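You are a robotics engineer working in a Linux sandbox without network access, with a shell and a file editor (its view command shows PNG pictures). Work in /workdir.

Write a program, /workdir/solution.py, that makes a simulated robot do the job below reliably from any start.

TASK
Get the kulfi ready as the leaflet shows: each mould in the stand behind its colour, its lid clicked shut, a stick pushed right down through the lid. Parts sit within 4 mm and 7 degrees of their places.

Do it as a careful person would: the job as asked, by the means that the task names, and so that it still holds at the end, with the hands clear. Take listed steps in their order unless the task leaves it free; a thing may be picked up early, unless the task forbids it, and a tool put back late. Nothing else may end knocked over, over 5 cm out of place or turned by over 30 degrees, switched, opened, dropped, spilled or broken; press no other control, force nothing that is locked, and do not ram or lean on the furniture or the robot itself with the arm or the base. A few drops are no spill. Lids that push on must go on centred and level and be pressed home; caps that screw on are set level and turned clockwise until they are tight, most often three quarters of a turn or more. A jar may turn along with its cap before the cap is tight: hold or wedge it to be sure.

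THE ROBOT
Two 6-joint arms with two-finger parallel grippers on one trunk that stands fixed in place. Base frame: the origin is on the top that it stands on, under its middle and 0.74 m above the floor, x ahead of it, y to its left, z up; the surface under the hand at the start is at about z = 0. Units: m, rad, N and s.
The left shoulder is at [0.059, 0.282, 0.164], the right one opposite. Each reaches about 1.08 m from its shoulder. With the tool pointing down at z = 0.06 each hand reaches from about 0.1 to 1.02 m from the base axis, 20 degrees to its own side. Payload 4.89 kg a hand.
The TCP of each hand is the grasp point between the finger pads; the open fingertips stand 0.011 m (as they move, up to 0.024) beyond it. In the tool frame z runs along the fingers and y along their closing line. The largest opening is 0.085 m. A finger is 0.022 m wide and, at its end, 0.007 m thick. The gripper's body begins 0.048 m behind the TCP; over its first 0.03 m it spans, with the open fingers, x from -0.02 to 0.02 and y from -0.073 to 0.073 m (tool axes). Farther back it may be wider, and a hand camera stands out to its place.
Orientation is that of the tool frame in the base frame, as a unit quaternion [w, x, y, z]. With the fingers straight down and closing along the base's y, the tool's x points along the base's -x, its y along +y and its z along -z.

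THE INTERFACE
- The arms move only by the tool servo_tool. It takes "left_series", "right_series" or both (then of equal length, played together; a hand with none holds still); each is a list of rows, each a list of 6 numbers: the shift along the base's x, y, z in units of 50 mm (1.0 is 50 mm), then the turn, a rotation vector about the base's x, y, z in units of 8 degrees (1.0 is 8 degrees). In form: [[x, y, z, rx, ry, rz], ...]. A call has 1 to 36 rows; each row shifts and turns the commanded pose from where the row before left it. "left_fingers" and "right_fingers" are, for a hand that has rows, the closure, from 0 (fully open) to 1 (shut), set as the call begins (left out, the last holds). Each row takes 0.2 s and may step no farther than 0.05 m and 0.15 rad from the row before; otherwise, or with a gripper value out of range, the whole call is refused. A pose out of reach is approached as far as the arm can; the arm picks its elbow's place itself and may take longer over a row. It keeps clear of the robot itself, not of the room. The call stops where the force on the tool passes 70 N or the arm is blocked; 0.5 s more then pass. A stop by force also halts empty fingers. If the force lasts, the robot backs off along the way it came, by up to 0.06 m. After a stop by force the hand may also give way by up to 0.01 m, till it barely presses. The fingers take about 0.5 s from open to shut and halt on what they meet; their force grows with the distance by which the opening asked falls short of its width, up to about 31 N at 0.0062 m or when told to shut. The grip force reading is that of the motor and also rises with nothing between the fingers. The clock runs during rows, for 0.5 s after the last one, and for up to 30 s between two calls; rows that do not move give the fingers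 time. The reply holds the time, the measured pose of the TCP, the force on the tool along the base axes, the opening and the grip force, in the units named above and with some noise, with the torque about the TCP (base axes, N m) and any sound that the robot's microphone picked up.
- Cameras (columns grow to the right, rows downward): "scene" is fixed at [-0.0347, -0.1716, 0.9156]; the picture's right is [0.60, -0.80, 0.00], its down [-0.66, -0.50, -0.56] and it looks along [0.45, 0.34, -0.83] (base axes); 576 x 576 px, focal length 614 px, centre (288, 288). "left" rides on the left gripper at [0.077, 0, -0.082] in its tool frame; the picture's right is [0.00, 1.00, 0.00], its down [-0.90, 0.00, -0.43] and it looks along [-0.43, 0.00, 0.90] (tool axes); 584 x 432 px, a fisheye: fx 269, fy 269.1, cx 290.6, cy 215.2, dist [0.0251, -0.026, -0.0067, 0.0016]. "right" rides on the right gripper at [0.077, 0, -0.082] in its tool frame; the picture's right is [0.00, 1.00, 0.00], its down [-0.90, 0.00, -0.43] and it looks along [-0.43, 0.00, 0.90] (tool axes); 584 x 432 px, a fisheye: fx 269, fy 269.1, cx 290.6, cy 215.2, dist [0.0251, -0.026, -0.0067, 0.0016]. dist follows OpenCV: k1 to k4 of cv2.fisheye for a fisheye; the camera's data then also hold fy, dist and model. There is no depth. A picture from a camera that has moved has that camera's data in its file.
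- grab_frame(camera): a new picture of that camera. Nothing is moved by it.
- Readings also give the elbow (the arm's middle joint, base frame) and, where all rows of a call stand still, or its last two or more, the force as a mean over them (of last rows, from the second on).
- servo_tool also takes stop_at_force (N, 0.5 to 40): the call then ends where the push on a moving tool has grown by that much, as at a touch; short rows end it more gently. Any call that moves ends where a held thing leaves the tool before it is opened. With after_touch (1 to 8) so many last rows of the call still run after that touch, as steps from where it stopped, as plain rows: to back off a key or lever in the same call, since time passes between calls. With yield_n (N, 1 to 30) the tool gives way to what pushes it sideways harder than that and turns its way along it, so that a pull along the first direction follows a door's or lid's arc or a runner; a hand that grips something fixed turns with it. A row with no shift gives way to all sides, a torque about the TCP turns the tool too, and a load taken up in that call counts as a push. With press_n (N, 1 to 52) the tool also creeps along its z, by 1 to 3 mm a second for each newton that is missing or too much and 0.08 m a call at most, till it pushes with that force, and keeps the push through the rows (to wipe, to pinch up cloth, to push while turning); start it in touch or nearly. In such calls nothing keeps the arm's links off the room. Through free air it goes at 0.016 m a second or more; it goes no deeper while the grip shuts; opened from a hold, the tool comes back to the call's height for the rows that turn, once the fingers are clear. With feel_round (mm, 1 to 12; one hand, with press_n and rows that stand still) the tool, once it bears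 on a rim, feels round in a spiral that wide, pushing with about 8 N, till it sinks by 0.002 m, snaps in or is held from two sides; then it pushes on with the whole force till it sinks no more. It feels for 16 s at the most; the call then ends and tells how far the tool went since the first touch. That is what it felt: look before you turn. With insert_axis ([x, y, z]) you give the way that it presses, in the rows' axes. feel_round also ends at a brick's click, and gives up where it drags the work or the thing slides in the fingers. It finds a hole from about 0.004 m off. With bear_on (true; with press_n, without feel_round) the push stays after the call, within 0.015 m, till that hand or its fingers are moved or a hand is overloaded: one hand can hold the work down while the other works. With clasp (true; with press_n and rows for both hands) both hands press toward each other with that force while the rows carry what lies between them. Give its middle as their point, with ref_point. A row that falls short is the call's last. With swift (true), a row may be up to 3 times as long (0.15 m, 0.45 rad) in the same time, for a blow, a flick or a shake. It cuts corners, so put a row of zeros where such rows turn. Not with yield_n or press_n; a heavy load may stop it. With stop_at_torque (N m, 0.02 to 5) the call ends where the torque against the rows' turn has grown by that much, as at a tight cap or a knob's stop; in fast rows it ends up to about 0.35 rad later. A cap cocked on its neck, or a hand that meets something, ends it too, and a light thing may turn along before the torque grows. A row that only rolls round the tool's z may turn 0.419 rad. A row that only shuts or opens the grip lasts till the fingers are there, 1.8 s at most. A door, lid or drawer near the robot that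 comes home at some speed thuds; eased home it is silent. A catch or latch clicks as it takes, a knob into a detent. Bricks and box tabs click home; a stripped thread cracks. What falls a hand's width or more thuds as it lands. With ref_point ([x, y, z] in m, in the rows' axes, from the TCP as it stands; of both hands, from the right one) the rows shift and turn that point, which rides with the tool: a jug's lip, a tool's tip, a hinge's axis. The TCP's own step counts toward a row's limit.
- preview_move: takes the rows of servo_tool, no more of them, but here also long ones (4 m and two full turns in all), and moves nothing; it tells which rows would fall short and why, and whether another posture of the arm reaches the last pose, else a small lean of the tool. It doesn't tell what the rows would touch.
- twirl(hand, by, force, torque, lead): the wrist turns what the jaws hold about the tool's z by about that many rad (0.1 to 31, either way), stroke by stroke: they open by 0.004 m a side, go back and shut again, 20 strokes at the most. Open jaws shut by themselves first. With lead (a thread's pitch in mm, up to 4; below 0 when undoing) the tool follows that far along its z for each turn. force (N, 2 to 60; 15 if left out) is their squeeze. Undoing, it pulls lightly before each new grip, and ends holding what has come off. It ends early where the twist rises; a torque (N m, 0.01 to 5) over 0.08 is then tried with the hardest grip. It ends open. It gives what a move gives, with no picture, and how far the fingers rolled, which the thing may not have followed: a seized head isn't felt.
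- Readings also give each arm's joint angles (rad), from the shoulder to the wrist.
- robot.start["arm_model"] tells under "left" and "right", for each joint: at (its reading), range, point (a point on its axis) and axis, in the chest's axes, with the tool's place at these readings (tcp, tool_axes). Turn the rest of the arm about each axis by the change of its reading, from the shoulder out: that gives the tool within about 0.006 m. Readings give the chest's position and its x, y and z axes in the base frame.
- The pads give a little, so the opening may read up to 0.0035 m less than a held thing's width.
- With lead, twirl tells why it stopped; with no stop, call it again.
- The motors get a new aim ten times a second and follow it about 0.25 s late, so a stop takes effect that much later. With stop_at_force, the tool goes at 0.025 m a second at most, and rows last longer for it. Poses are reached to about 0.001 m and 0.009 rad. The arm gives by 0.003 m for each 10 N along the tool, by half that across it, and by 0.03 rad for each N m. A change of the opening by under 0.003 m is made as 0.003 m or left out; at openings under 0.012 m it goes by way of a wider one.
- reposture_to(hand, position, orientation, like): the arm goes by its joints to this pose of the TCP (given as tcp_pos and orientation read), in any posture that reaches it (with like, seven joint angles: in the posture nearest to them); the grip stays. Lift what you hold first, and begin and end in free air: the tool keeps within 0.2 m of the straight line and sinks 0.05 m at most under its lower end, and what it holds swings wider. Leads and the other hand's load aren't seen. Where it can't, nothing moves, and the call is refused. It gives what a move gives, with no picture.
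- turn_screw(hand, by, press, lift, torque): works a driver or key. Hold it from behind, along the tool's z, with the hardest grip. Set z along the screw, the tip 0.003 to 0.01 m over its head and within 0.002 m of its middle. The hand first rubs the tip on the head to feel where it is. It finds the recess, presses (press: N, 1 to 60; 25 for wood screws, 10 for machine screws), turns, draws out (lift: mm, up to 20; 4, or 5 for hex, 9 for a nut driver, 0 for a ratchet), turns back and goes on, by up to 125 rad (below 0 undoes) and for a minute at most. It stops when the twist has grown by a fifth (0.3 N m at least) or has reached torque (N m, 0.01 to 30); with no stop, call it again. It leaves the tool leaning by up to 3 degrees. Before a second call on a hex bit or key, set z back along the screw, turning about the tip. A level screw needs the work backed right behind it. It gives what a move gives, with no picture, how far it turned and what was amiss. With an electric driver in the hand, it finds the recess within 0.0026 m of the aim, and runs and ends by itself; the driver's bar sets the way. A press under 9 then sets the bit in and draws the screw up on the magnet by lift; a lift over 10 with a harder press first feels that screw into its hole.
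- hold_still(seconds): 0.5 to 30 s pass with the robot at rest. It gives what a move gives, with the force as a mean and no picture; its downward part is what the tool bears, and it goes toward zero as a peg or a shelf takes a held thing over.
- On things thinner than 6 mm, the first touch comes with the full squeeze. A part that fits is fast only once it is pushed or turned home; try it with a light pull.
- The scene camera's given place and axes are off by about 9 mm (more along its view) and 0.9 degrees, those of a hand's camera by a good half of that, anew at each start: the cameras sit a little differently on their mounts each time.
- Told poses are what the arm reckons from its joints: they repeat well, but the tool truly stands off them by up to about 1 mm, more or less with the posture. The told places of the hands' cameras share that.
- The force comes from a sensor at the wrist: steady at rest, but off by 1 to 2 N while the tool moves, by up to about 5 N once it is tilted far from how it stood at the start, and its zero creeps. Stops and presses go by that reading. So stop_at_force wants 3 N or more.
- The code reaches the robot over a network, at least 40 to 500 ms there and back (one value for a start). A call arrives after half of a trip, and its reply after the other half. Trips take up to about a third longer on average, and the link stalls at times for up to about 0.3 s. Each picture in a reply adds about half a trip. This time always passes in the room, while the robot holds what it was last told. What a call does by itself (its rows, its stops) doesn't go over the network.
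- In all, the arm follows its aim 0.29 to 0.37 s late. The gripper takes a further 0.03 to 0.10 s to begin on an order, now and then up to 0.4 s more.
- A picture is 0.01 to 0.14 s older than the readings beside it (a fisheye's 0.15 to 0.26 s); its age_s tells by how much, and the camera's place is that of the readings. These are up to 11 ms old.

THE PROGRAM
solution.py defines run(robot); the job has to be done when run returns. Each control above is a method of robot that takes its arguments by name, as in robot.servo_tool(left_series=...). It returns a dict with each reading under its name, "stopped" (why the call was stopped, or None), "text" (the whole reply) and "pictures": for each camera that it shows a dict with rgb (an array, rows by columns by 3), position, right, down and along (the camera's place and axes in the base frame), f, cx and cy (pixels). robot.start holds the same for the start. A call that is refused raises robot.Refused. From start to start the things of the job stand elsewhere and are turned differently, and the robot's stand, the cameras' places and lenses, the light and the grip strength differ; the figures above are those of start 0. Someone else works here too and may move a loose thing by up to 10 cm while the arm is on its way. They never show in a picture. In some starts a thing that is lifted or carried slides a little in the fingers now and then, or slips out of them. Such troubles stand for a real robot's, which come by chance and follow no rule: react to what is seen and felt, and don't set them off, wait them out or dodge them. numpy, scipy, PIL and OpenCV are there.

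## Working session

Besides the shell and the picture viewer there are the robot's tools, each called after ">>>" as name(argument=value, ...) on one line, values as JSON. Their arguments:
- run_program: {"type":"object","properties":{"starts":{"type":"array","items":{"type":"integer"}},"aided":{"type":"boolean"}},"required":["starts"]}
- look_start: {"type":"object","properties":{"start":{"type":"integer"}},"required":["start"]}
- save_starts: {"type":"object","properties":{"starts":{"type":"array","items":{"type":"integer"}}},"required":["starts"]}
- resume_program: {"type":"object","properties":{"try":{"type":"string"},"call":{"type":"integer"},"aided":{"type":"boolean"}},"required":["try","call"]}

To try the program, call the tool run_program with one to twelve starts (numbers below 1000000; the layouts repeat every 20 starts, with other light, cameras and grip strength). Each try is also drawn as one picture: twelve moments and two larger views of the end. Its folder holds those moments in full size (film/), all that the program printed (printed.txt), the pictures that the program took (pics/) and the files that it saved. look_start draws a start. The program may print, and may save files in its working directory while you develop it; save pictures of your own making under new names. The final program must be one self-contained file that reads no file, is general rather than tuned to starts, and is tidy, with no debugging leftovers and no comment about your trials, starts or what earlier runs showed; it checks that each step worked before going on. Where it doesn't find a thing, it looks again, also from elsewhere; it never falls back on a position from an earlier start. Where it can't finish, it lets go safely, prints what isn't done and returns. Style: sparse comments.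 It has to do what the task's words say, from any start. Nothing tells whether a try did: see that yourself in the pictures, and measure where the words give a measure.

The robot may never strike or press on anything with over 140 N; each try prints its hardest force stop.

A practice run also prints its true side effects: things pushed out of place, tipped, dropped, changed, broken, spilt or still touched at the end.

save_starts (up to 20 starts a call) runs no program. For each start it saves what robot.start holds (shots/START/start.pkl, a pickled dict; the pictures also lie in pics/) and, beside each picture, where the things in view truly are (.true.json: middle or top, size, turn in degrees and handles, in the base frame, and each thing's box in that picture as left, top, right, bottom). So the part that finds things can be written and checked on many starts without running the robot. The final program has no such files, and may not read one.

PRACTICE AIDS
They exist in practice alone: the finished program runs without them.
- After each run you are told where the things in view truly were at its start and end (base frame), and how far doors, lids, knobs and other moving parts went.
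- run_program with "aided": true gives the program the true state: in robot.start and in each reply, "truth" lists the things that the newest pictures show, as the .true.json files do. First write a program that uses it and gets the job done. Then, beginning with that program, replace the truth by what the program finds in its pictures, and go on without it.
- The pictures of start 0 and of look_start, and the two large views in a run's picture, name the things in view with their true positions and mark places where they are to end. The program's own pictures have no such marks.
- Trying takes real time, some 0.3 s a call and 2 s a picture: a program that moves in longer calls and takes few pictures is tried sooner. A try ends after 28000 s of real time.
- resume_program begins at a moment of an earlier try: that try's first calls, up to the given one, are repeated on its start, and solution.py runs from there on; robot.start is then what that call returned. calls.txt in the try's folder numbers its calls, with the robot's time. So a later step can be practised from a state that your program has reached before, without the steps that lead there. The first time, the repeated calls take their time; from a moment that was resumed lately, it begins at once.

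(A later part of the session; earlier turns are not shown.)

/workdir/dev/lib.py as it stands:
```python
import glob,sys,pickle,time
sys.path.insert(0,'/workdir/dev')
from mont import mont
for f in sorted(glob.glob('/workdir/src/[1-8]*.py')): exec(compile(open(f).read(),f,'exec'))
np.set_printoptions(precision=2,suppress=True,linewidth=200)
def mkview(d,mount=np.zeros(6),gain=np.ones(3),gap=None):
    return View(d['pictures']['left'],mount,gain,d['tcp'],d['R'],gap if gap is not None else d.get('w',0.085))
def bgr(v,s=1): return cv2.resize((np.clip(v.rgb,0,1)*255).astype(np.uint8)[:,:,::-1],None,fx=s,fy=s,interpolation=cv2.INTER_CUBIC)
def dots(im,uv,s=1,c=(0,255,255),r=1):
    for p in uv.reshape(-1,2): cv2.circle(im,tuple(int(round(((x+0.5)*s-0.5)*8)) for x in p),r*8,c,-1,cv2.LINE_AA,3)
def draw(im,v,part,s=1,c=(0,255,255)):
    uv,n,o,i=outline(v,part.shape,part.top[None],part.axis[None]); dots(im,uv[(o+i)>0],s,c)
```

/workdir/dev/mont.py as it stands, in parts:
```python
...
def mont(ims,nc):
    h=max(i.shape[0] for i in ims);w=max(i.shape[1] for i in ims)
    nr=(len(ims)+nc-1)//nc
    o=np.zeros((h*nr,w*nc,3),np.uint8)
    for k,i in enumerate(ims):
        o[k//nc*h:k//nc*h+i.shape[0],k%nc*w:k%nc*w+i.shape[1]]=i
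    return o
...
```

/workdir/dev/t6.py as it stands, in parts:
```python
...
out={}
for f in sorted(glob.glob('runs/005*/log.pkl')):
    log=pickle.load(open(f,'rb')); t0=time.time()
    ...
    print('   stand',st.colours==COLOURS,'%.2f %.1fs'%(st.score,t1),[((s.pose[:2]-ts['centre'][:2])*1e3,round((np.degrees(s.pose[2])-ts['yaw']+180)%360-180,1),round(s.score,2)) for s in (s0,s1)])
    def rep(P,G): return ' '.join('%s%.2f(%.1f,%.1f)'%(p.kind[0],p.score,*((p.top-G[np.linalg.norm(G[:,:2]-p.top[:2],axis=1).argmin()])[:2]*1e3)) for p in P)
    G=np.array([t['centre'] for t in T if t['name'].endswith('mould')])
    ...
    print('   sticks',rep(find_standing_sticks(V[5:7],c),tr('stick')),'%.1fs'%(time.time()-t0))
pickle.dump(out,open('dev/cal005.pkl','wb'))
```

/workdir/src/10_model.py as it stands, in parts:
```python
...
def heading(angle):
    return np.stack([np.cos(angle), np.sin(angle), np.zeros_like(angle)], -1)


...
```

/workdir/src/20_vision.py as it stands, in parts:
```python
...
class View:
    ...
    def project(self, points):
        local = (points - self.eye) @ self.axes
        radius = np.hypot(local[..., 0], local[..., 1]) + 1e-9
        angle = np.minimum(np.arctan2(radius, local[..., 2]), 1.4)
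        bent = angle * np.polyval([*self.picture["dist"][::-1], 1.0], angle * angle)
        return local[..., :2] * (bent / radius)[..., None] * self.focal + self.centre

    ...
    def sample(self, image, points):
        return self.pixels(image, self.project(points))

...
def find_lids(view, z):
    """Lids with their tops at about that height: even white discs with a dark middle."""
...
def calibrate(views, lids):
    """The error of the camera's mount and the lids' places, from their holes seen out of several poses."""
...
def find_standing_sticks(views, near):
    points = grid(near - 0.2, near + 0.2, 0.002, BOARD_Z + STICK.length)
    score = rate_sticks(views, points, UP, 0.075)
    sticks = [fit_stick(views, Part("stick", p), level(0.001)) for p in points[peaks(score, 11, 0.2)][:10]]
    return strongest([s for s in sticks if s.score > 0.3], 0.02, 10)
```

```bash
cd /workdir && cat dev/show.py dev/mont.py && ls runs/005_start7 runs/005_start7/* | head -50 && cat runs/004_start0/log.txt | cut -c1-330 | head -80
```

```text
import pickle,sys,cv2
sys.path.insert(0,'dev')
from mont import mont
log=pickle.load(open(sys.argv[1],'rb'))
ims=[]
for k in sys.argv[3:]:
    d=log[int(k)]; im=d['pictures']['left']['rgb'][:,:,::-1].copy()
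    im=cv2.resize(im[110:400,150:440],None,fx=1.5,fy=1.5,interpolation=cv2.INTER_CUBIC)
    cv2.putText(im,k+' '+d['tag'],(5,20),0,0.7,(0,255,255),2); ims.append(im)
cv2.imwrite('dev/m1.png',mont(ims,int(sys.argv[2])))
import cv2,numpy as np,sys
def mont(ims,nc):
    h=max(i.shape[0] for i in ims);w=max(i.shape[1] for i in ims)
    nr=(len(ims)+nc-1)//nc
    o=np.zeros((h*nr,w*nc,3),np.uint8)
    for k,i in enumerate(ims):
        o[k//nc*h:k//nc*h+i.shape[0],k%nc*w:k%nc*w+i.shape[1]]=i
    return o
if __name__=='__main__':
    cv2.imwrite(sys.argv[1],mont([cv2.imread(f) for f in sys.argv[3:]],int(sys.argv[2])))
runs/005_start7/calls.txt
runs/005_start7/film.png
runs/005_start7/log.pkl
runs/005_start7/log.txt
runs/005_start7/printed.txt
runs/005_start7/solution.py

runs/005_start7:
calls.txt
film
film.png
log.pkl
log.txt
pics
printed.txt
solution.py

runs/005_start7/film:
00_0s.png
01_7s.png
02_7s.png
03_15s.png
04_21s.png
05_21s.png
06_27s.png
07_27s.png
08_33s.png
09_39s.png
10_39s.png
11_39s.png

runs/005_start7/pics:
000_left.json
000_left.png
000_right.json
000_right.png
000_scene.json
000_scene.png
006_left.json
006_left.png
008_left.json
008_left.png
011_left.json
011_left.png
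014_left.json
014_left.png
016_left.json
016_left.png
019_left.json
019_left.png
right go [ 0.535  -0.1683  0.42  ] -> [ 0.5352 -0.1684  0.4206] None F [-0.1, 0.1, -0.7] w 0.0852 0.0 T [0.0, -0.01, 0.0] clk 1.1 {}
right go [ 0.4  -0.27  0.62] -> [ 0.3997 -0.2695  0.6193] None F [0.0, 0.0, -0.9] w 0.0852 0.0 T [0.01, 0.01, 0.01] clk 3.0 {}
left go [0.5731 0.2831 0.38  ] -> [0.573  0.2828 0.3798] None F [-0.1, -1.1, 0.1] w 0.0852 0.0 T [0.17, -0.01, -0.02] clk 3.9 {}
left go [0.33 0.3  0.3 ] -> [0.3302 0.3001 0.2997] None F [0.3, -0.7, -0.2] w 0.0852 0.1 T [0.12, 0.05, 0.0] clk 5.8 {}
left go [0.3983 0.4672 0.13  ] -> [0.3972 0.4677 0.13  ] None F [-0.3, -0.8, 0.5] w 0.0644 0.1 T [0.12, -0.05, 0.02] clk 8.1 {}
    pre 0 {'name': 'green mould', 'centre': [0.398, 0.467, 0.046], 'size': [0.042, 0.042, 0.074], 'yaw': -89.0, 'tilt': 0, 'foot_top_z': [0.009, 0.083]}
left go [0.3983 0.4672 0.086 ] -> [0.3987 0.4672 0.086 ] None F [-0.1, -0.9, 0.1] w 0.0644 0.0 T [0.13, -0.02, 0.0] clk 9.5 {}
    at 1 {'name': 'green mould', 'centre': [0.398, 0.467, 0.046], 'size': [0.042, 0.042, 0.074], 'yaw': -89.0, 'tilt': 0, 'foot_top_z': [0.009, 0.083]}
left go [0.3987 0.4672 0.086 ] -> [0.3987 0.4672 0.0863] None F [0.1, -0.7, 0.4] w 0.042 30.2 T [0.12, 0.0, 0.0] clk 11.5 {}
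    grip 2 {'name': 'green mould', 'centre': [0.398, 0.467, 0.046], 'size': [0.042, 0.042, 0.074], 'yaw': -89.0, 'tilt': 0, 'foot_top_z': [0.009, 0.083]}
left go [0.3983 0.4672 0.18  ] -> [0.3989 0.4676 0.18  ] None F [0.0, -0.3, -0.4] w 0.042 30.0 T [0.06, -0.02, 0.0] clk 13.3 {}
    lift 3 {'name': 'green mould', 'centre': [0.398, 0.467, 0.14], 'size': [0.042, 0.042, 0.074], 'yaw': -89.0, 'tilt': 0, 'foot_top_z': [0.102, 0.177]}
left go [0.3755 0.2728 0.18  ] -> [0.3748 0.2727 0.1798] None F [-0.8, 0.0, -0.6] w 0.042 30.8 T [0.0, -0.11, 0.0] clk 15.6 {}
    over 4 {'name': 'green mould', 'centre': [0.374, 0.272, 0.139], 'size': [0.042, 0.042, 0.074], 'yaw': -89.0, 'tilt': 0, 'foot_top_z': [0.102, 0.176]}
left go [0.3755 0.2728 0.13  ] -> [0.3754 0.2727 0.13  ] None F [0.6, -0.4, -0.1] w 0.042 30.6 T [0.06, 0.08, 0.02] clk 17.2 {}
    over2 5 {'name': 'green mould', 'centre': [0.375, 0.273, 0.09], 'size': [0.042, 0.042, 0.074], 'yaw': -89.0, 'tilt': 0, 'foot_top_z': [0.052, 0.127]}
left go [0.3755 0.2728 0.1   ] -> [0.3757 0.2729 0.1   ] None F [0.2, -0.5, 0.4] w 0.042 30.5 T [0.1, 0.02, 0.01] clk 18.6 {}
left go [0.3755 0.2728 0.07  ] -> [0.3761 0.2723 0.0854] stopped in row 8 (left hand): the force on the tool changed by as much as was asked; the commanded pose now lies on the row's line, as far along as the tool got F [-0.6, -0.8, 0.7] w 0.042 30.4 T [0.14, 0.0, 0.01] clk 20.7 {'stopped in row 8 (left hand)': "the force on the
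    in 6 {'name': 'green mould', 'centre': [0.375, 0.272, 0.045], 'size': [0.042, 0.042, 0.074], 'yaw': -89.0, 'tilt': 0, 'foot_top_z': [0.008, 0.082]}
left go [0.3761 0.2723 0.0854] -> [0.376  0.2724 0.0854] None F [-0.3, -1.1, 0.5] w 0.0592 0.0 T [0.15, -0.06, 0.01] clk 22.1 {}
left go [0.3755 0.2728 0.13  ] -> [0.3753 0.2723 0.13  ] None F [0.4, -1.1, -0.5] w 0.0592 0.1 T [0.16, 0.04, -0.02] clk 23.4 {}
    left 7 {'name': 'green mould', 'centre': [0.375, 0.272, 0.045], 'size': [0.042, 0.042, 0.074], 'yaw': -89.0, 'tilt': 0, 'foot_top_z': [0.008, 0.082]}
left go [0.4255 0.2728 0.16  ] -> [0.4256 0.2732 0.16  ] None F [-0.3, -1.0, -0.1] w 0.0592 0.1 T [0.14, -0.05, 0.0] clk 25.1 {}
left go [0.3401 0.0195 0.16  ] -> [0.3399 0.0191 0.1595] None F [0.1, -0.1, 0.7] w 0.0592 0.1 T [0.02, 0.02, 0.0] clk 27.1 {}
left go [0.3401 0.0195 0.06  ] -> [0.3407 0.0193 0.0605] None F [-0.2, -0.6, 0.5] w 0.0665 0.1 T [0.09, -0.02, 0.02] clk 28.8 {}
left go [0.3401 0.0195 0.033 ] -> [0.3402 0.0198 0.0327] None F [0.0, -0.7, 0.2] w 0.0665 0.1 T [0.11, -0.02, 0.0] clk 30.9 {}
left go [0.3402 0.0198 0.0327] -> [0.3404 0.0199 0.033 ] None F [0.1, -1.3, 0.2] w 0.0479 30.7 T [0.18, 0.01, 0.0] clk 32.9 {}
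left go [0.3401 0.0195 0.14  ] -> [0.3395 0.0195 0.1395] None F [0.4, -0.5, 0.3] w 0.0479 30.2 T [0.09, 0.05, -0.01] clk 34.7 {}
left go [0.3755 0.2728 0.14  ] -> [0.3755 0.2725 0.1405] None F [-0.5, -0.9, 0.6] w 0.0479 30.7 T [0.15, -0.1, 0.0] clk 37.1 {}
    over 13 {'name': 'green mould', 'centre': [0.375, 0.272, 0.045], 'size': [0.042, 0.042, 0.074], 'yaw': -89.0, 'tilt': 0, 'foot_top_z': [0.008, 0.082]}
left go [0.3755 0.2728 0.11  ] -> [0.3757 0.2725 0.1102] None F [0.3, -0.5, 0.6] w 0.0479 30.1 T [0.08, 0.03, 0.01] clk 38.6 {}
    over2 14 {'name': 'green mould', 'centre': [0.375, 0.272, 0.045], 'size': [0.042, 0.042, 0.074], 'yaw': -89.0, 'tilt': 0, 'foot_top_z': [0.008, 0.082]}
left go [0.3755 0.2728 0.07  ] -> [0.3757 0.2726 0.0973] stopped in row 9 (left hand): the force on the tool changed by as much as was asked; the commanded pose now lies on the row's line, as far along as the tool got F [-0.2, -0.7, 1.8] w 0.0479 30.4 T [0.11, -0.04, 0.0] clk 41.2 {'stopped in row 9 (left hand)': "the force on t
    touch 15 {'name': 'green mould', 'centre': [0.375, 0.272, 0.045], 'size': [0.042, 0.042, 0.074], 'yaw': -89.0, 'tilt': 0, 'foot_top_z': [0.008, 0.082]}
left go [0.3757 0.2726 0.0953] -> [0.3763 0.2725 0.0971] None F [-0.9, -0.4, 4.8] w 0.0479 30.6 T [0.08, -0.11, 0.0] clk 42.4 {}
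left go [0.3763 0.2725 0.0951] -> [0.3769 0.2724 0.097 ] None F [-2.8, -0.5, 10.7] w 0.0479 31.2 T [0.1, -0.09, 0.0] clk 43.5 {}
left go [0.3769 0.2724 0.095 ] -> [0.3766 0.2728 0.0968] None F [-3.2, -2.5, 16.3] w 0.0479 30.6 T [0.14, -0.02, 0.0] clk 44.6 {}
left go [0.3766 0.2728 0.0948] -> [0.3763 0.2724 0.0958] None F [-3.1, -1.3, 20.1] w 0.0479 30.6 T [0.07, 0.04, 0.01] clk 45.7 {'heard': 'snap'}
left go [0.3763 0.2724 0.0938] -> [0.3768 0.2724 0.0942] None F [-2.5, -0.6, 19.9] w 0.0479 31.0 T [0.13, 0.04, 0.01] clk 46.8 {}
left go [0.3768 0.2724 0.0922] -> [0.3768 0.2723 0.0929] None F [-1.9, -0.8, 21.3] w 0.0479 30.9 T [0.09, 0.07, 0.01] clk 47.9 {}
left go [0.3768 0.2723 0.0909] -> [0.3772 0.2723 0.0903] None F [-0.9, -0.9, 21.1] w 0.0479 30.4 T [0.1, 0.12, 0.03] clk 49.0 {}
left go [0.3772 0.2723 0.0883] -> [0.3773 0.2726 0.0888] None F [-1.4, -0.8, 21.5] w 0.0479 30.2 T [0.09, 0.13, 0.02] clk 50.1 {}
left go [0.3773 0.2726 0.0868] -> [0.3773 0.2724 0.087 ] None F [-2.0, -1.4, 21.7] w 0.0479 30.6 T [0.16, 0.06, 0.02] clk 51.2 {}
left go [0.3773 0.2724 0.085 ] -> [0.3775 0.2725 0.0845] None F [-3.1, -1.1, 21.1] w 0.0476 29.7 T [0.14, -0.05, 0.02] clk 52.3 {}
left go [0.3775 0.2725 0.0825] -> [0.3778 0.2725 0.0837] None F [-2.9, -1.1, 21.5] w 0.0476 29.5 T [0.14, 0.0, 0.01] clk 53.4 {}
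left go [0.3778 0.2725 0.0817] -> [0.3782 0.2727 0.0811] None F [-2.0, -0.9, 21.0] w 0.0476 29.5 T [0.13, 0.01, -0.01] clk 54.5 {}
    pressed 16 {'name': 'green mould', 'centre': [0.375, 0.272, 0.045], 'size': [0.042, 0.042, 0.074], 'yaw': -89.0, 'tilt': 0, 'foot_top_z': [0.008, 0.082]}
left go [0.3782 0.2727 0.0811] -> [0.3752 0.2728 0.0728] None F [-0.5, -0.7, 0.9] w 0.0636 0.1 T [0.1, -0.07, 0.01] clk 56.4 {}
left go [0.3755 0.2728 0.14  ] -> [0.3761 0.2724 0.1406] None F [-0.1, -0.5, 0.1] w 0.0636 0.2 T [0.07, -0.02, -0.01] clk 57.9 {}
    left 17 {'name': 'green mould', 'centre': [0.375, 0.272, 0.045], 'size': [0.042, 0.042, 0.074], 'yaw': -89.0, 'tilt': 0, 'foot_top_z': [0.008, 0.082]}
left go [0.3755 0.2728 0.18  ] -> [0.3756 0.2735 0.1799] None F [-0.3, -1.0, 0.1] w 0.0636 0.1 T [0.15, -0.04, -0.01] clk 58.9 {}
left go [0.4275 0.0295 0.18  ] -> [0.4271 0.029  0.1792] None F [-0.3, 0.0, 0.8] w 0.0257 0.0 T [0.01, -0.04, 0.01] clk 61.2 {}
    prestick 18 {'name': 'bamboo stick', 'centre': [0.427, 0.029, 0.064], 'size': [0.005, 0.005, 0.11], 'yaw': -90.0, 'tilt': 0, 'foot_top_z': [0.009, 0.119]}
left go [0.4275 0.0295 0.12  ] -> [0.4273 0.0288 0.1203] None F [0.0, -0.3, 0.2] w 0.0257 0.1 T [0.05, -0.01, 0.0] clk 62.8 {}
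    atstick 19 {'name': 'bamboo stick', 'centre': [0.427, 0.029, 0.064], 'size': [0.005, 0.005, 0.11], 'yaw': -90.0, 'tilt': 0, 'foot_top_z': [0.009, 0.119]}
left go [0.4273 0.0288 0.1203] -> [0.4275 0.0289 0.1205] None F [0.0, -0.3, 1.2] w 0.0053 28.8 T [0.07, -0.05, 0.0] clk 64.3 {}
    grip 20 {'name': 'bamboo stick', 'centre': [0.427, 0.029, 0.064], 'size': [0.005, 0.005, 0.11], 'yaw': -91.0, 'tilt': 0, 'foot_top_z': [0.009, 0.119]}
left go [0.4275 0.0295 0.135 ] -> [0.4279 0.0302 0.135 ] None F [-0.3, -0.9, -0.1] w 0.0053 28.1 T [0.15, -0.05, -0.01] clk 65.7 {}
left go [0.4275 0.0295 0.17  ] -> [0.4274 0.029  0.1697] None F [-0.6, -0.3, 0.0] w 0.0053 28.2 T [0.05, -0.1, -0.01] clk 67.0 {}
    lift 21 {'name': 'bamboo stick', 'centre': [0.427, 0.029, 0.113], 'size': [0.005, 0.005, 0.11], 'yaw': -90.0, 'tilt': 0, 'foot_top_z': [0.058, 0.168]}
left go [0.4275 0.0295 0.23  ] -> [0.4269 0.0293 0.2308] None F [-0.5, -0.8, -0.1] w 0.0053 28.4 T [0.1, -0.08, -0.02] clk 68.2 {}
left go [0.3755 0.2728 0.23  ] -> [0.3753 0.2732 0.2295] None F [-0.5, -0.6, 0.8] w 0.0053 28.2 T [0.1, -0.06, -0.01] clk 70.5 {}
    over 22 {'name': 'green mould', 'centre': [0.375, 0.272, 0.045], 'size': [0.042, 0.042, 0.074], 'yaw': -89.0, 'tilt': 0, 'foot_top_z': [0.008, 0.082]}
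    over 22 {'name': 'bamboo stick', 'centre': [0.375, 0.273, 0.173], 'size': [0.005, 0.005, 0.11], 'yaw': -90.0, 'tilt': 0, 'foot_top_z': [0.118, 0.228]}
left go [0.3755 0.2728 0.2   ] -> [0.3757 0.2731 0.2003] None F [-0.3, -0.8, 0.8] w 0.0053 28.5 T [0.11, -0.04, 0.0] clk 71.9 {}
    over2 23 {'name': 'green mould', 'centre': [0.375, 0.272, 0.045], 'size': [0.042, 0.042, 0.074], 'yaw': -89.0, 'tilt': 0, 'foot_top_z': [0.008, 0.082]}
    over2 23 {'name': 'bamboo stick', 'centre': [0.375, 0.273, 0.144], 'size': [0.005, 0.005, 0.11], 'yaw': -90.0, 'tilt': 0, 'foot_top_z': [0.089, 0.199]}
left go [0.3755 0.2728 0.17  ] -> [0.3759 0.2727 0.1929] stopped in row 6 (left hand): the force on the tool changed by as much as was asked; the commanded pose now lies on the row's line, as far along as the tool got F [-0.6, -0.6, 0.1] w 0.0053 27.7 T [0.09, -0.08, 0.0] clk 73.9 {'stopped in row 6 (left hand)': "the force on t
    touch 24 {'name': 'green mould', 'centre': [0.375, 0.272, 0.045], 'size': [0.042, 0.042, 0.074], 'yaw': -89.0, 'tilt': 0, 'foot_top_z': [0.008, 0.082]}
    touch 24 {'name': 'bamboo stick', 'centre': [0.375, 0.272, 0.136], 'size': [0.005, 0.005, 0.11], 'yaw': -90.0, 'tilt': 0, 'foot_top_z': [0.081, 0.191]}
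left go [0.3755 0.2728 0.1889] -> [0.3763 0.2727 0.1918] None F [0.4, -0.8, 6.5] w 0.0053 28.5 T [0.08, -0.16, 0.01] clk 75.5 {}
left go [0.3755 0.2728 0.1878] -> [0.3752 0.2728 0.1887] None F [0.5, -0.6, 6.9] w 0.0053 28.1 T [0.06, -0.08, 0.0] clk 76.6 {}
left go [0.3755 0.2728 0.1847] -> [0.3755 0.2728 0.1842] None F [0.5, -1.2, 6.7] w 0.0053 28.1 T [0.11, -0.18, 0.01] clk 77.7 {}
left go [0.3755 0.2728 0.1802] -> [0.3755 0.2724 0.1801] None F [0.7, -0.9, 6.6] w 0.0053 29.1 T [0.12, -0.13, 0.01] clk 78.8 {}
left go [0.3755 0.2728 0.1761] -> [0.3751 0.2728 0.1761] None F [-1.1, -1.2, 7.6] w 0.0053 28.8 T [0.03, 0.01, 0.01] clk 79.9 {}
left go [0.3755 0.2728 0.1721] -> [0.3756 0.2725 0.1721] None F [-1.4, -1.4, 7.5] w 0.0053 28.5 T [0.12, 0.06, 0.01] clk 81.0 {}
left go [0.3755 0.2728 0.1681] -> [0.3755 0.2732 0.1677] None F [-1.4, -1.2, 7.5] w 0.0053 28.5 T [0.11, -0.03, 0.01] clk 82.1 {}
left go [0.3755 0.2728 0.1637] -> [0.3757 0.2729 0.1641] None F [-0.4, -1.7, 6.9] w 0.0053 28.5 T [0.11, 0.05, 0.02] clk 83.2 {}
left go [0.3755 0.2728 0.1601] -> [0.3759 0.2723 0.16  ] None F [-1.1, -1.4, 7.0] w 0.0053 28.3 T [0.15, 0.06, 0.01] clk 84.3 {}
left go [0.3755 0.2728 0.156 ] -> [0.3753 0.2734 0.1556] None F [0.7, -2.1, 7.0] w 0.0053 28.4 T [0.08, -0.05, 0.0] clk 85.4 {}
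```

View /workdir/start0/pics/000_scene.png

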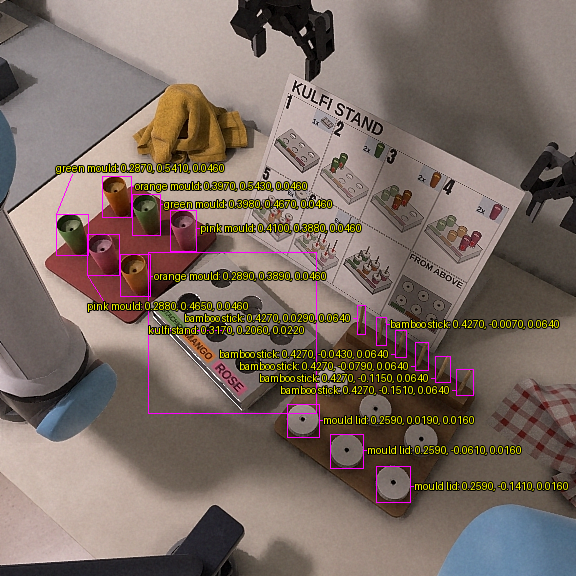

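```bash
cd /workdir && cat > dev/showfull.py <<'EOF'
import pickle,sys,cv2
sys.path.insert(0,'dev')
from mont import mont
log=pickle.load(open(sys.argv[1],'rb'))
ims=[]
for k in sys.argv[3:]:
    d=log[int(k)]; im=d['pictures']['left']['rgb'][:,:,::-1].copy()
    cv2.putText(im,k+' '+d['tag'],(5,20),0,0.7,(0,255,255),2); ims.append(im)
cv2.imwrite('dev/m1.png',mont(ims,int(sys.argv[2])))
EOF
python3 dev/showfull.py runs/005_start7/log.pkl 3 0 1 5 7 8 9; cp dev/m1.png dev/m2.png; python3 dev/show.py runs/004_start0/log.pkl 4 0 1 3 5 7 11 13 14 17 19 22 23
```

```text
(no output)
```

View /workdir/dev/m2.png

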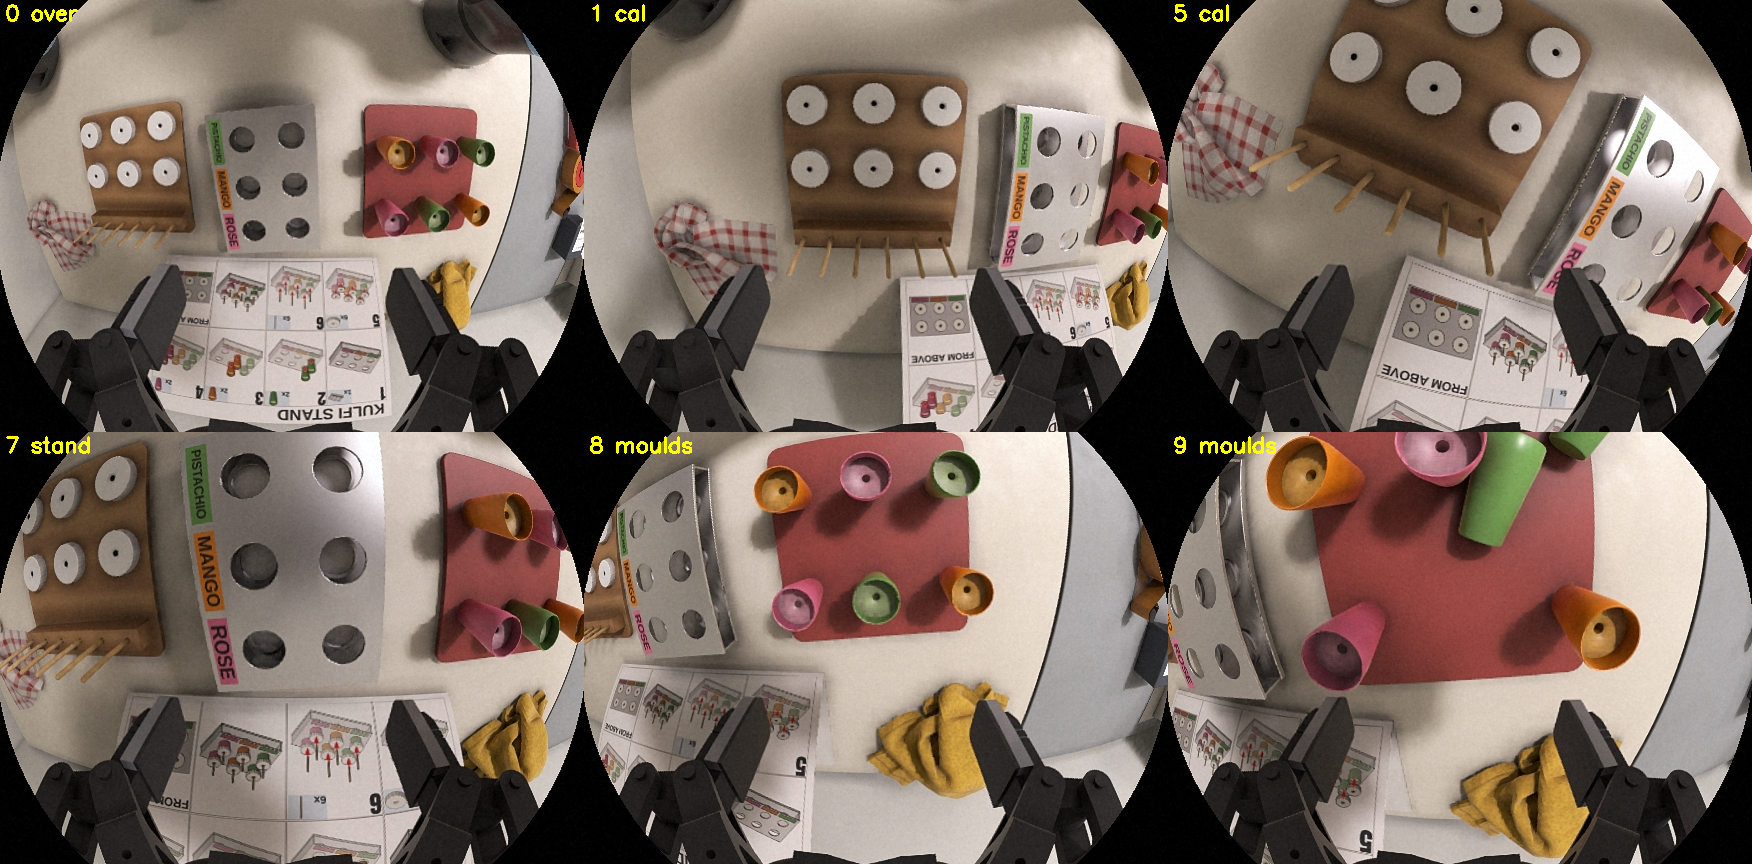

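View /workdir/dev/m1.png

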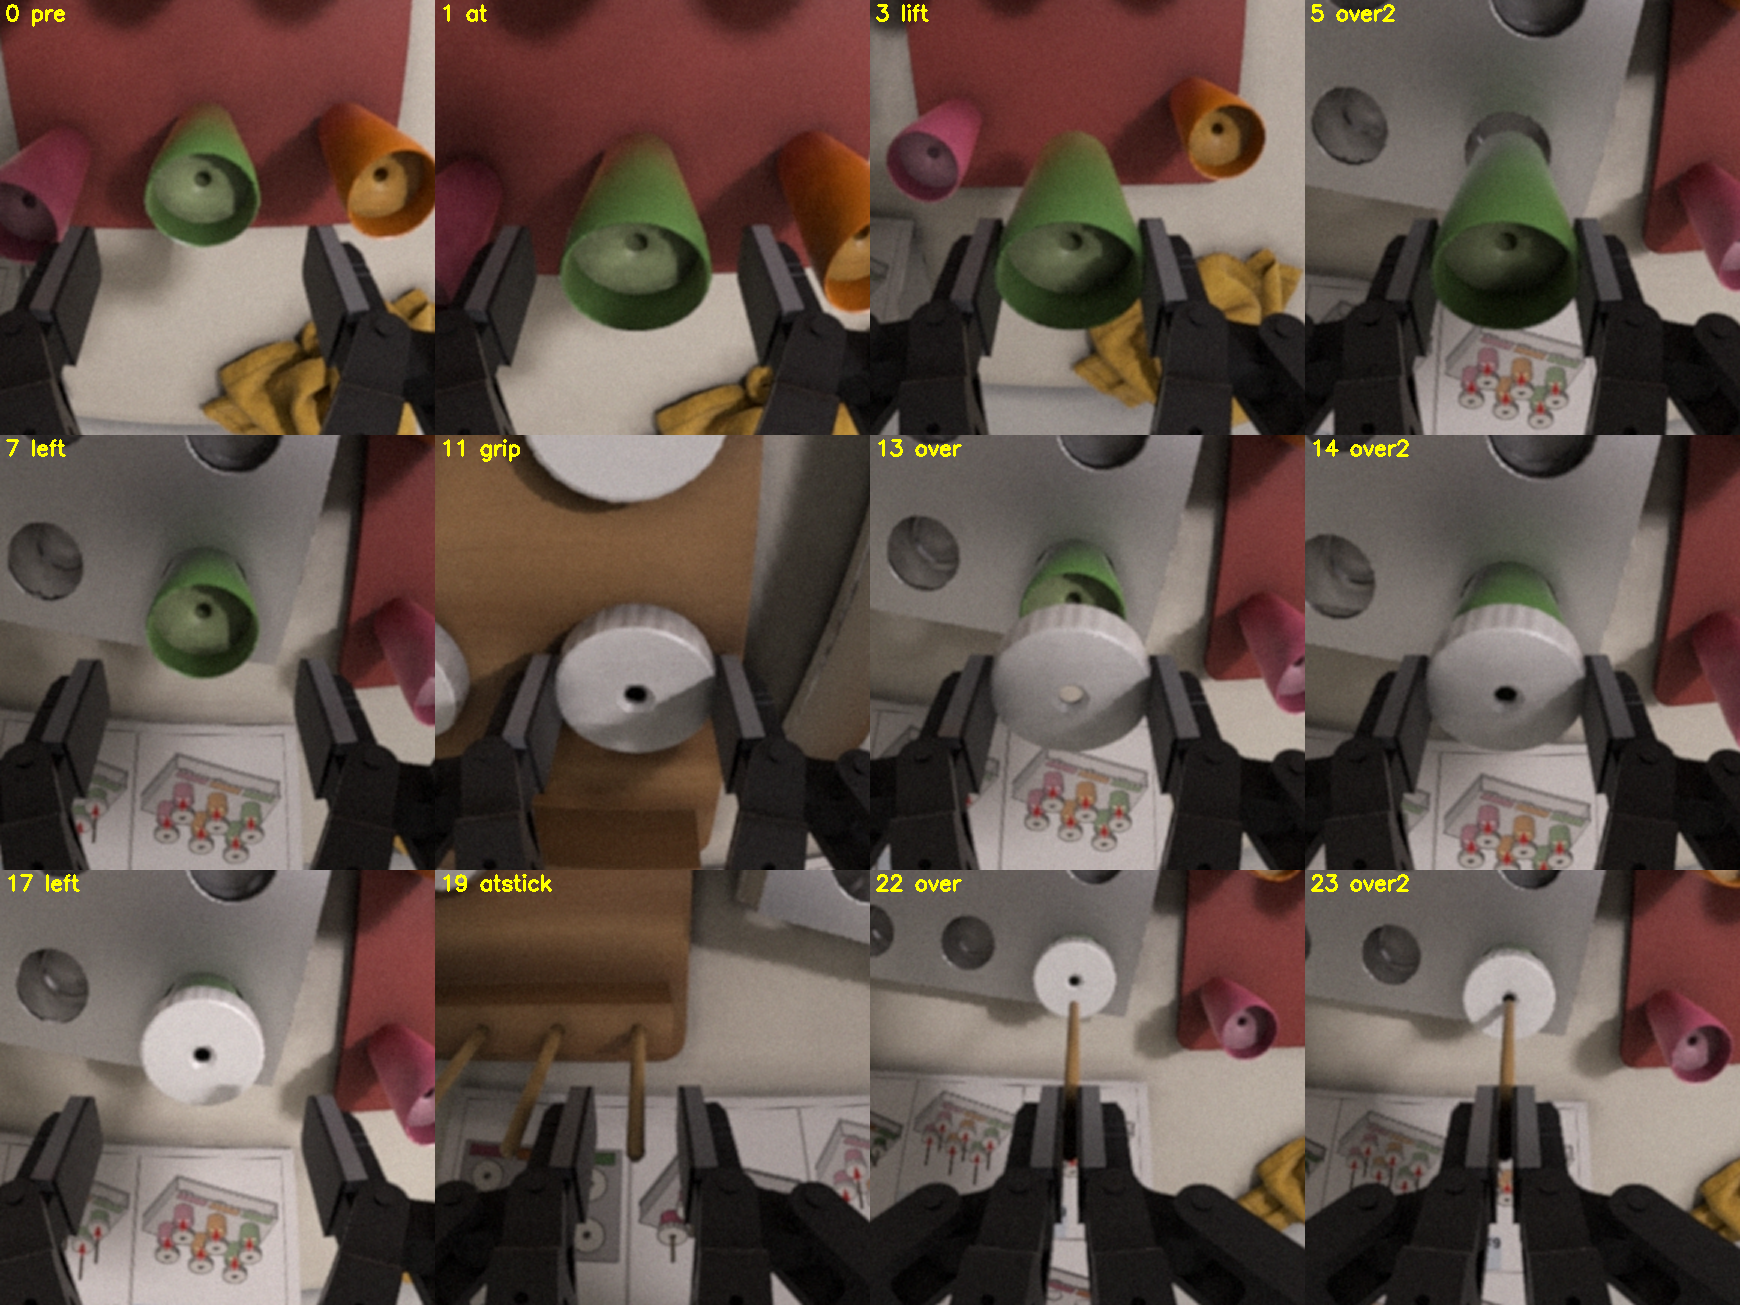

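```bash
cd /workdir && grep -rh "preview\|fall short" runs/00[234]*/printed.txt runs/00[234]*/log.txt 2>/dev/null | cut -c1-400 | sort | uniq -c | sort -rn | head -8; cat runs/005_start7/pics/006_left.json | head -c 900; echo; cat runs/005_start7/calls.txt | cut -c1-200 | head -12; tail -22 runs/004_start0/log.txt | cut -c1-200
```

```text
      1 {'stopped': None, 'text': "left hand would fall short: row 2, 3 (row 2: the arm would meet the robot's body; short by 0.12 m and 0.0 rad; no clear posture reaches the last pose from here; it does with the tool turned by [0.0, 0.262, 0.0] rad about the base axes)", 'left hand would fall short': "row 2, 3 (row 2: the arm would meet the robot's body; short by 0.12 m and 0.0 rad; no clear posture reac
      1 90 45  0.26:X 0.24:X 0.22:X 0.20:X 0.18:X 0.16:X left hand would fall short: row 4, 5 (row 4: the arm would meet the robot's body; short by 0.136 m and 0.0 rad; no clear posture reaches the last pose from here)
      1 90 30  0.26:X 0.24:X 0.22:X 0.20:X 0.18:X 0.16:X left hand would fall short: row 4, 5 (row 4: the arm would meet the robot's body; short by 0.13 m and 0.0 rad; no clear posture reaches the last pose from here)
      1 90 15  0.26:X 0.24:X 0.22:X 0.20:X 0.18:X 0.16:X left hand would fall short: row 3, 4 (row 3: the arm would meet the robot's body; short by 0.119 m and 0.0 rad; no clear posture reaches the last pose from here)
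      1 90 0  0.26:ok 0.24:X 0.22:X 0.20:X 0.18:X 0.16:X left hand would fall short: row 3, 4 (row 3: the arm would meet the robot's body; short by 0.101 m and 0.0 rad; no clear posture reaches the last pose from here)
      1 45 45  0.26:ok 0.24:ok 0.22:ok 0.20:X 0.18:X 0.16:X left hand would fall short: row 3, 4 (row 3: the arm would meet the robot's body; short by 0.05 m and 0.0 rad; no clear posture reaches the last pose from here; it does with the tool turned by [0.262,
      1 45 30  0.26:ok 0.24:ok 0.22:X 0.20:X 0.18:X 0.16:X left hand would fall short: row 3, 4 (row 3: the arm would meet the robot's body; short by 0.052 m and 0.0 rad; no clear posture reaches the last pose from here)
      1 45 15  0.26:ok 0.24:X 0.22:X 0.20:X 0.18:X 0.16:X left hand would fall short: row 3, 4 (row 3: the arm would meet the robot's body; short by 0.08 m and 0.0 rad; no clear posture reaches the last pose from here)
{"position": [0.2145, 0.1297, 0.4411], "right": [-0.0, 1.0, -0.0006], "down": [0.903, 0.0003, 0.4297], "along": [0.4297, -0.0006, -0.903], "f": 269.0, "cx": 290.6, "cy": 215.2, "fy": 269.1, "dist": [0.0251, -0.026, -0.0067, 0.0016], "model": "fisheye", "age_s": 0.189}
1 1.2 s servo_tool
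2 3.8 s servo_tool
3 4.9 s servo_tool
4 7.4 s servo_tool
5 7.6 s grab_frame
6 10.5 s servo_tool
7 10.7 s grab_frame
8 14.6 s servo_tool
9 14.8 s grab_frame
10 20.7 s servo_tool
11 20.9 s grab_frame
12 24.4 s servo_tool
left go [0.3755 0.2728 0.156 ] -> [0.3753 0.2734 0.1556] None F [0.7, -2.1, 7.0] w 0.0053 28.4 T [0.08, -0.05, 0.0] clk 85.4 {}
left go [0.3755 0.2728 0.1516] -> [0.3757 0.2729 0.1523] None F [0.3, -0.8, 7.3] w 0.0053 28.1 T [0.08, -0.09, 0.01] clk 86.5 {}
left go [0.3755 0.2728 0.1483] -> [0.375  0.2724 0.1475] None F [0.9, -0.5, 6.7] w 0.0053 27.9 T [0.03, -0.11, 0.0] clk 87.6 {}
left go [0.3755 0.2728 0.1435] -> [0.3756 0.2727 0.1441] None F [-0.2, 0.3, 6.9] w 0.0053 28.3 T [0.11, -0.04, 0.01] clk 88.7 {}
left go [0.3755 0.2728 0.1401] -> [0.3758 0.2731 0.1403] None F [-0.8, -1.3, 7.2] w 0.0053 28.0 T [0.04, 0.02, 0.0] clk 89.8 {}
left go [0.3755 0.2728 0.1363] -> [0.3758 0.2725 0.139 ] None F [-1.3, -0.7, 15.3] w 0.0053 28.0 T [0.16, 0.03, 0.01] clk 90.9 {}
left go [0.3755 0.2728 0.135 ] -> [0.3764 0.2727 0.1351] None F [-0.9, -1.1, 17.2] w 0.0053 28.5 T [0.11, -0.08, 0.01] clk 92.0 {}
left go [0.3755 0.2728 0.1311] -> [0.3749 0.2728 0.1312] None F [0.5, -1.1, 17.5] w 0.0053 28.2 T [0.18, -0.03, 0.0] clk 93.1 {}
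left go [0.3755 0.2728 0.1272] -> [0.3757 0.2726 0.1274] None F [-0.7, -0.1, 16.5] w 0.0053 28.5 T [0.07, -0.08, 0.01] clk 94.2 {}
left go [0.3755 0.2728 0.1234] -> [0.3756 0.2728 0.1239] None F [-0.4, -0.8, 16.8] w 0.0053 28.1 T [0.2, 0.0, 0.0] clk 95.3 {}
left go [0.3755 0.2728 0.1199] -> [0.3756 0.2726 0.1195] None F [-0.7, -0.2, 16.8] w 0.0053 28.1 T [0.02, -0.08, 0.01] clk 96.4 {}
left go [0.3755 0.2728 0.1155] -> [0.3753 0.2724 0.1154] None F [0.0, 0.0, 17.3] w 0.0053 28.5 T [0.04, -0.02, 0.0] clk 97.5 {}
left go [0.3755 0.2728 0.1114] -> [0.3755 0.2726 0.1117] None F [0.3, -0.9, 15.6] w 0.0053 28.0 T [0.07, -0.1, 0.0] clk 98.5 {}
left go [0.3755 0.2728 0.1077] -> [0.3756 0.2727 0.1092] None F [-1.7, -1.1, 21.4] w 0.0053 28.1 T [0.15, 0.04, 0.01] clk 99.7 {}
left go [0.3755 0.2728 0.1052] -> [0.3757 0.2731 0.1092] None F [-3.4, -2.7, 32.3] w 0.0053 28.5 T [0.09, 0.14, 0.0] clk 100.7 {}
left go [0.3755 0.2728 0.1052] -> [0.3758 0.2725 0.1091] None F [-5.6, -0.4, 43.3] w 0.0053 28.4 T [0.16, 0.21, 0.0] clk 101.8 {}
    pressed 25 {'name': 'green mould', 'centre': [0.375, 0.272, 0.045], 'size': [0.042, 0.042, 0.074], 'yaw': -88.0, 'tilt': 0, 'foot_top_z': [0.008, 0.082]}
    pressed 25 {'name': 'bamboo stick', 'centre': [0.375, 0.272, 0.083], 'size': [0.005, 0.005, 0.11], 'yaw': -90.0, 'tilt': 0, 'foot_top_z': [0.028, 0.138]}
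left go [0.3758 0.2725 0.1091] -> [0.3762 0.273  0.1089] None F [-3.1, -0.7, 41.3] w 0.0236 7.1 T [0.14, 0.11, 0.01] clk 104.7 {}
left go [0.3755 0.2728 0.18  ] -> [0.3723 0.2732 0.164 ] stopped in row 3 (left hand): the held thing left the tool; the commanded pose is now the measured one F [-0.1, -0.8, -0.3] w 0.0252 0.0 T [0.1
    left 26 {'name': 'green mould', 'centre': [0.375, 0.272, 0.045], 'size': [0.042, 0.042, 0.074], 'yaw': -89.0, 'tilt': 0, 'foot_top_z': [0.008, 0.082]}
    left 26 {'name': 'bamboo stick', 'centre': [0.375, 0.273, 0.083], 'size': [0.005, 0.005, 0.11], 'yaw': -90.0, 'tilt': 0, 'foot_top_z': [0.028, 0.138]}
```

```bash
cd /workdir && cat > dev/t7.py <<'EOF'
from lib import *
cal=pickle.load(open('dev/cal005.pkl','rb'))
for f in sorted(glob.glob('runs/005*/log.pkl')):
    log=pickle.load(open(f,'rb'))
    T=log[0]['truth']
    tr=lambda n:np.array([t['centre'] for t in T if n in t['name']])
    rgb=log[0]['pictures']['left']['rgb'].reshape(-1,3).astype(float)
    ok=(rgb.max(1)<250)&(rgb.min(1)>40); b=rgb[ok]; top=b[b[:,2]>np.percentile(b[:,2],95)].mean(0); g0=top.mean()/top
    V=[mkview(d,gain=g0) for d in log]
    l0=find_lids(V[0],0.022); lids=find_lids(V[1],0.022)
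    lids=[l for l in lids if l.score>0.65]
    w=np.mean([V[1].sample(V[1].rgb,l.top+0.013*heading(np.arange(12)*0.52)).mean(0) for l in lids],0); gain=g0*w.mean()/w
    V=[mkview(d,gain=gain) for d in log]
    m1,s1=calibrate(V[1:7],lids); m2,s2=calibrate([V[k] for k in (0,1,2,3,5,6)],lids)
    print(f[9:16],g0,gain,[round(l.score,2) for l in l0],len(lids),s1,s2,'\n    d',(m2-m1)[:3]*1e3,np.degrees(m2-m1)[3:], 'm',m1[:3]*1e3)
    # effect at points near the tcp
    def at(m,p):
        V[4].aim(m); return V[4].project(V[4].tcp+V[4].rotation@p)
    print('    px',[np.round(at(m2,np.array(p))-at(m1,np.array(p)),2) for p in ([0,0,0.01],[0,0,0.1],[0.035,0,0.06])])
    cal[f]=(m1,gain)
    V=[mkview(d,m1,gain) for d in log]
    def rep(P,G): return ' '.join('%s%.2f(%.1f,%.1f)'%(p.kind[0],p.score,*((p.top-G[np.linalg.norm(G[:,:2]-p.top[:2],axis=1).argmin()])[:2]*1e3)) for p in P)
    c=np.mean([l.top for l in lids],0); t0=time.time()
    print('    sticks',rep(find_standing_sticks([V[k] for k in (1,5,6)],c),tr('stick')),'%.1fs'%(time.time()-t0))
pickle.dump(cal,open('dev/cal005.pkl','wb'))
EOF
python3 dev/t7.py
```

```text
start1/ [0.92 1.01 1.08] [0.92 1.01 1.08] [0.78, 0.77, 0.77, 0.76, 0.74, 0.74, 0.49] 6 [np.int64(6), np.int64(6), np.int64(6), np.int64(4), np.int64(5), np.int64(5)] [np.int64(6), np.int64(6), np.int64(6), np.int64(6), np.int64(5), np.int64(5)] 
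    d [ 0.74  0.   -0.06] [-0.   -0.14 -0.12] m [-2.56 -4.01 10.98]
    px [array([-1.36, -0.05]), array([-0.37, -0.01]), array([-0.71,  0.  ])]
    sticks s0.69(-1.5,-2.1) s0.67(1.1,-0.3) s0.60(0.9,-0.6) s0.58(1.0,-1.3) s0.55(1.3,-0.8) s0.54(1.3,-0.9) s0.32(-130.9,17.5) s0.32(-95.8,-7.8) 0.7s
start14 [0.99 1.01 1.  ] [1.   1.01 0.99] [0.79, 0.78, 0.77, 0.77, 0.74, 0.73] 6 [np.int64(6), np.int64(6), np.int64(6), np.int64(4), np.int64(5), np.int64(5)] [np.int64(6), np.int64(6), np.int64(6), np.int64(6), np.int64(4), np.int64(5)] 
    d [ 0.03 -0.07  0.  ] [-0.02  0.   -0.03] m [2.71 1.6  5.87]
    px [array([-0.12,  0.08]), array([-0.04,  0.02]), array([-0.04,  0.05])]
    sticks s0.65(1.3,-0.7) s0.63(-0.7,-1.6) s0.56(-3.1,-1.1) s0.55(1.9,-1.5) s0.53(1.1,-1.4) s0.48(0.4,-0.9) 0.7s
start15 [0.96 1.02 1.02] [0.95 1.02 1.03] [0.78, 0.78, 0.77, 0.77, 0.72, 0.72, 0.51, 0.46] 6 [np.int64(6), np.int64(6), np.int64(6), np.int64(4), np.int64(5), np.int64(5)] [np.int64(6), np.int64(6), np.int64(6), np.int64(6), np.int64(5), np.int64(5)] 
    d [ 0.26 -0.25 -0.24] [-0.07 -0.03 -0.09] m [-1.08  0.85 -1.57]
    px [array([-0.54,  0.08]), array([-0.17,  0.02]), array([-0.25,  0.18])]
    sticks s0.66(2.3,-0.2) s0.59(1.0,0.2) s0.59(-0.7,-1.3) s0.49(0.0,-0.5) s0.49(0.7,-0.3) s0.47(1.8,-0.9) 0.6s
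start18 [0.93 1.   1.09] [0.92 1.   1.1 ] [0.8, 0.79, 0.79, 0.77, 0.75, 0.75, 0.54, 0.5] 6 [np.int64(6), np.int64(6), np.int64(6), np.int64(4), np.int64(5), np.int64(5)] [np.int64(6), np.int64(6), np.int64(6), np.int64(6), np.int64(5), np.int64(5)] 
    d [-0.01  0.16 -0.15] [ 0.02 -0.01  0.04] m [-1.47 -1.11 -5.22]
    px [array([ 0.13, -0.32]), array([ 0.07, -0.1 ]), array([ 0.06, -0.14])]
    sticks s0.79(-1.6,-0.7) s0.60(-1.0,-0.3) s0.60(1.4,-0.5) s0.60(-1.8,-0.1) s0.58(-0.3,0.1) s0.51(-0.9,0.8) s0.34(-96.0,-5.9) s0.30(-131.7,-13.2) 0.6s
start4/ [0.97 1.   1.03] [0.97 1.   1.03] [0.8, 0.8, 0.78, 0.77, 0.75, 0.75, 0.51, 0.47] 6 [np.int64(6), np.int64(6), np.int64(6), np.int64(4), np.int64(5), np.int64(5)] [np.int64(6), np.int64(6), np.int64(6), np.int64(6), np.int64(5), np.int64(5)] 
    d [ 0.53  0.41 -0.06] [ 0.08 -0.11 -0.04] m [3.05 5.71 0.42]
    px [array([-0.74, -0.6 ]), array([-0.19, -0.18]), array([-0.41, -0.34])]
    sticks s0.69(1.5,-0.2) s0.68(1.0,0.4) s0.61(0.1,0.6) s0.58(2.8,-1.4) s0.57(2.6,-1.1) s0.55(2.4,0.1) 0.7s
start6/ [0.92 1.02 1.08] [0.9  1.02 1.1 ] [0.81, 0.81, 0.79, 0.79, 0.76, 0.76, 0.47] 6 [np.int64(6), np.int64(6), np.int64(6), np.int64(4), np.int64(5), np.int64(5)] [np.int64(6), np.int64(6), np.int64(6), np.int64(6), np.int64(5), np.int64(5)] 
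    d [ 0.26 -0.4  -0.06] [-0.09 -0.04 -0.06] m [-0.37  1.35 -2.26]
    px [array([-0.45,  0.43]), array([-0.13,  0.13]), array([-0.21,  0.32])]
    sticks s0.84(-0.5,-2.6) s0.68(2.5,-0.6) s0.66(2.2,-0.7) s0.63(0.7,-1.4) s0.59(2.8,-1.4) s0.52(1.4,-1.9) 0.6s
start7/ [0.95 1.   1.05] [0.94 1.   1.07] [0.77, 0.77, 0.77, 0.76, 0.72, 0.71, 0.55] 6 [np.int64(6), np.int64(6), np.int64(6), np.int64(4), np.int64(4), np.int64(4)] [np.int64(6), np.int64(6), np.int64(6), np.int64(6), np.int64(4), np.int64(4)] 
    d [0.26 0.4  0.12] [ 0.1  -0.05 -0.03] m [ 1.68  1.56 12.28]
    px [array([-0.5 , -0.45]), array([-0.15, -0.14]), array([-0.27, -0.37])]
    sticks s0.75(-0.8,-0.9) s0.70(1.0,-0.1) s0.68(1.7,-0.8) s0.61(3.2,1.0) s0.54(1.3,-0.6) s0.51(0.8,-0.8) s0.36(-126.4,17.9) 0.6s
start8/ [0.97 1.01 1.02] [0.95 1.   1.05] [0.79, 0.78, 0.78, 0.77, 0.73, 0.73, 0.55, 0.55] 6 [np.int64(6), np.int64(6), np.int64(6), np.int64(4), np.int64(5), np.int64(5)] [np.int64(6), np.int64(6), np.int64(6), np.int64(6), np.int64(5), np.int64(5)] 
    d [ 0.23  0.21 -0.29] [ 0.02 -0.04 -0.04] m [2.6  0.58 7.54]
    px [array([-0.4 , -0.57]), array([-0.11, -0.18]), array([-0.2, -0.2])]
    sticks s0.68(-2.3,-1.7) s0.62(1.2,-1.2) s0.59(-1.7,-1.0) s0.58(-1.7,-1.6) s0.49(0.8,-1.6) s0.45(-1.5,-0.8) 0.6s
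```

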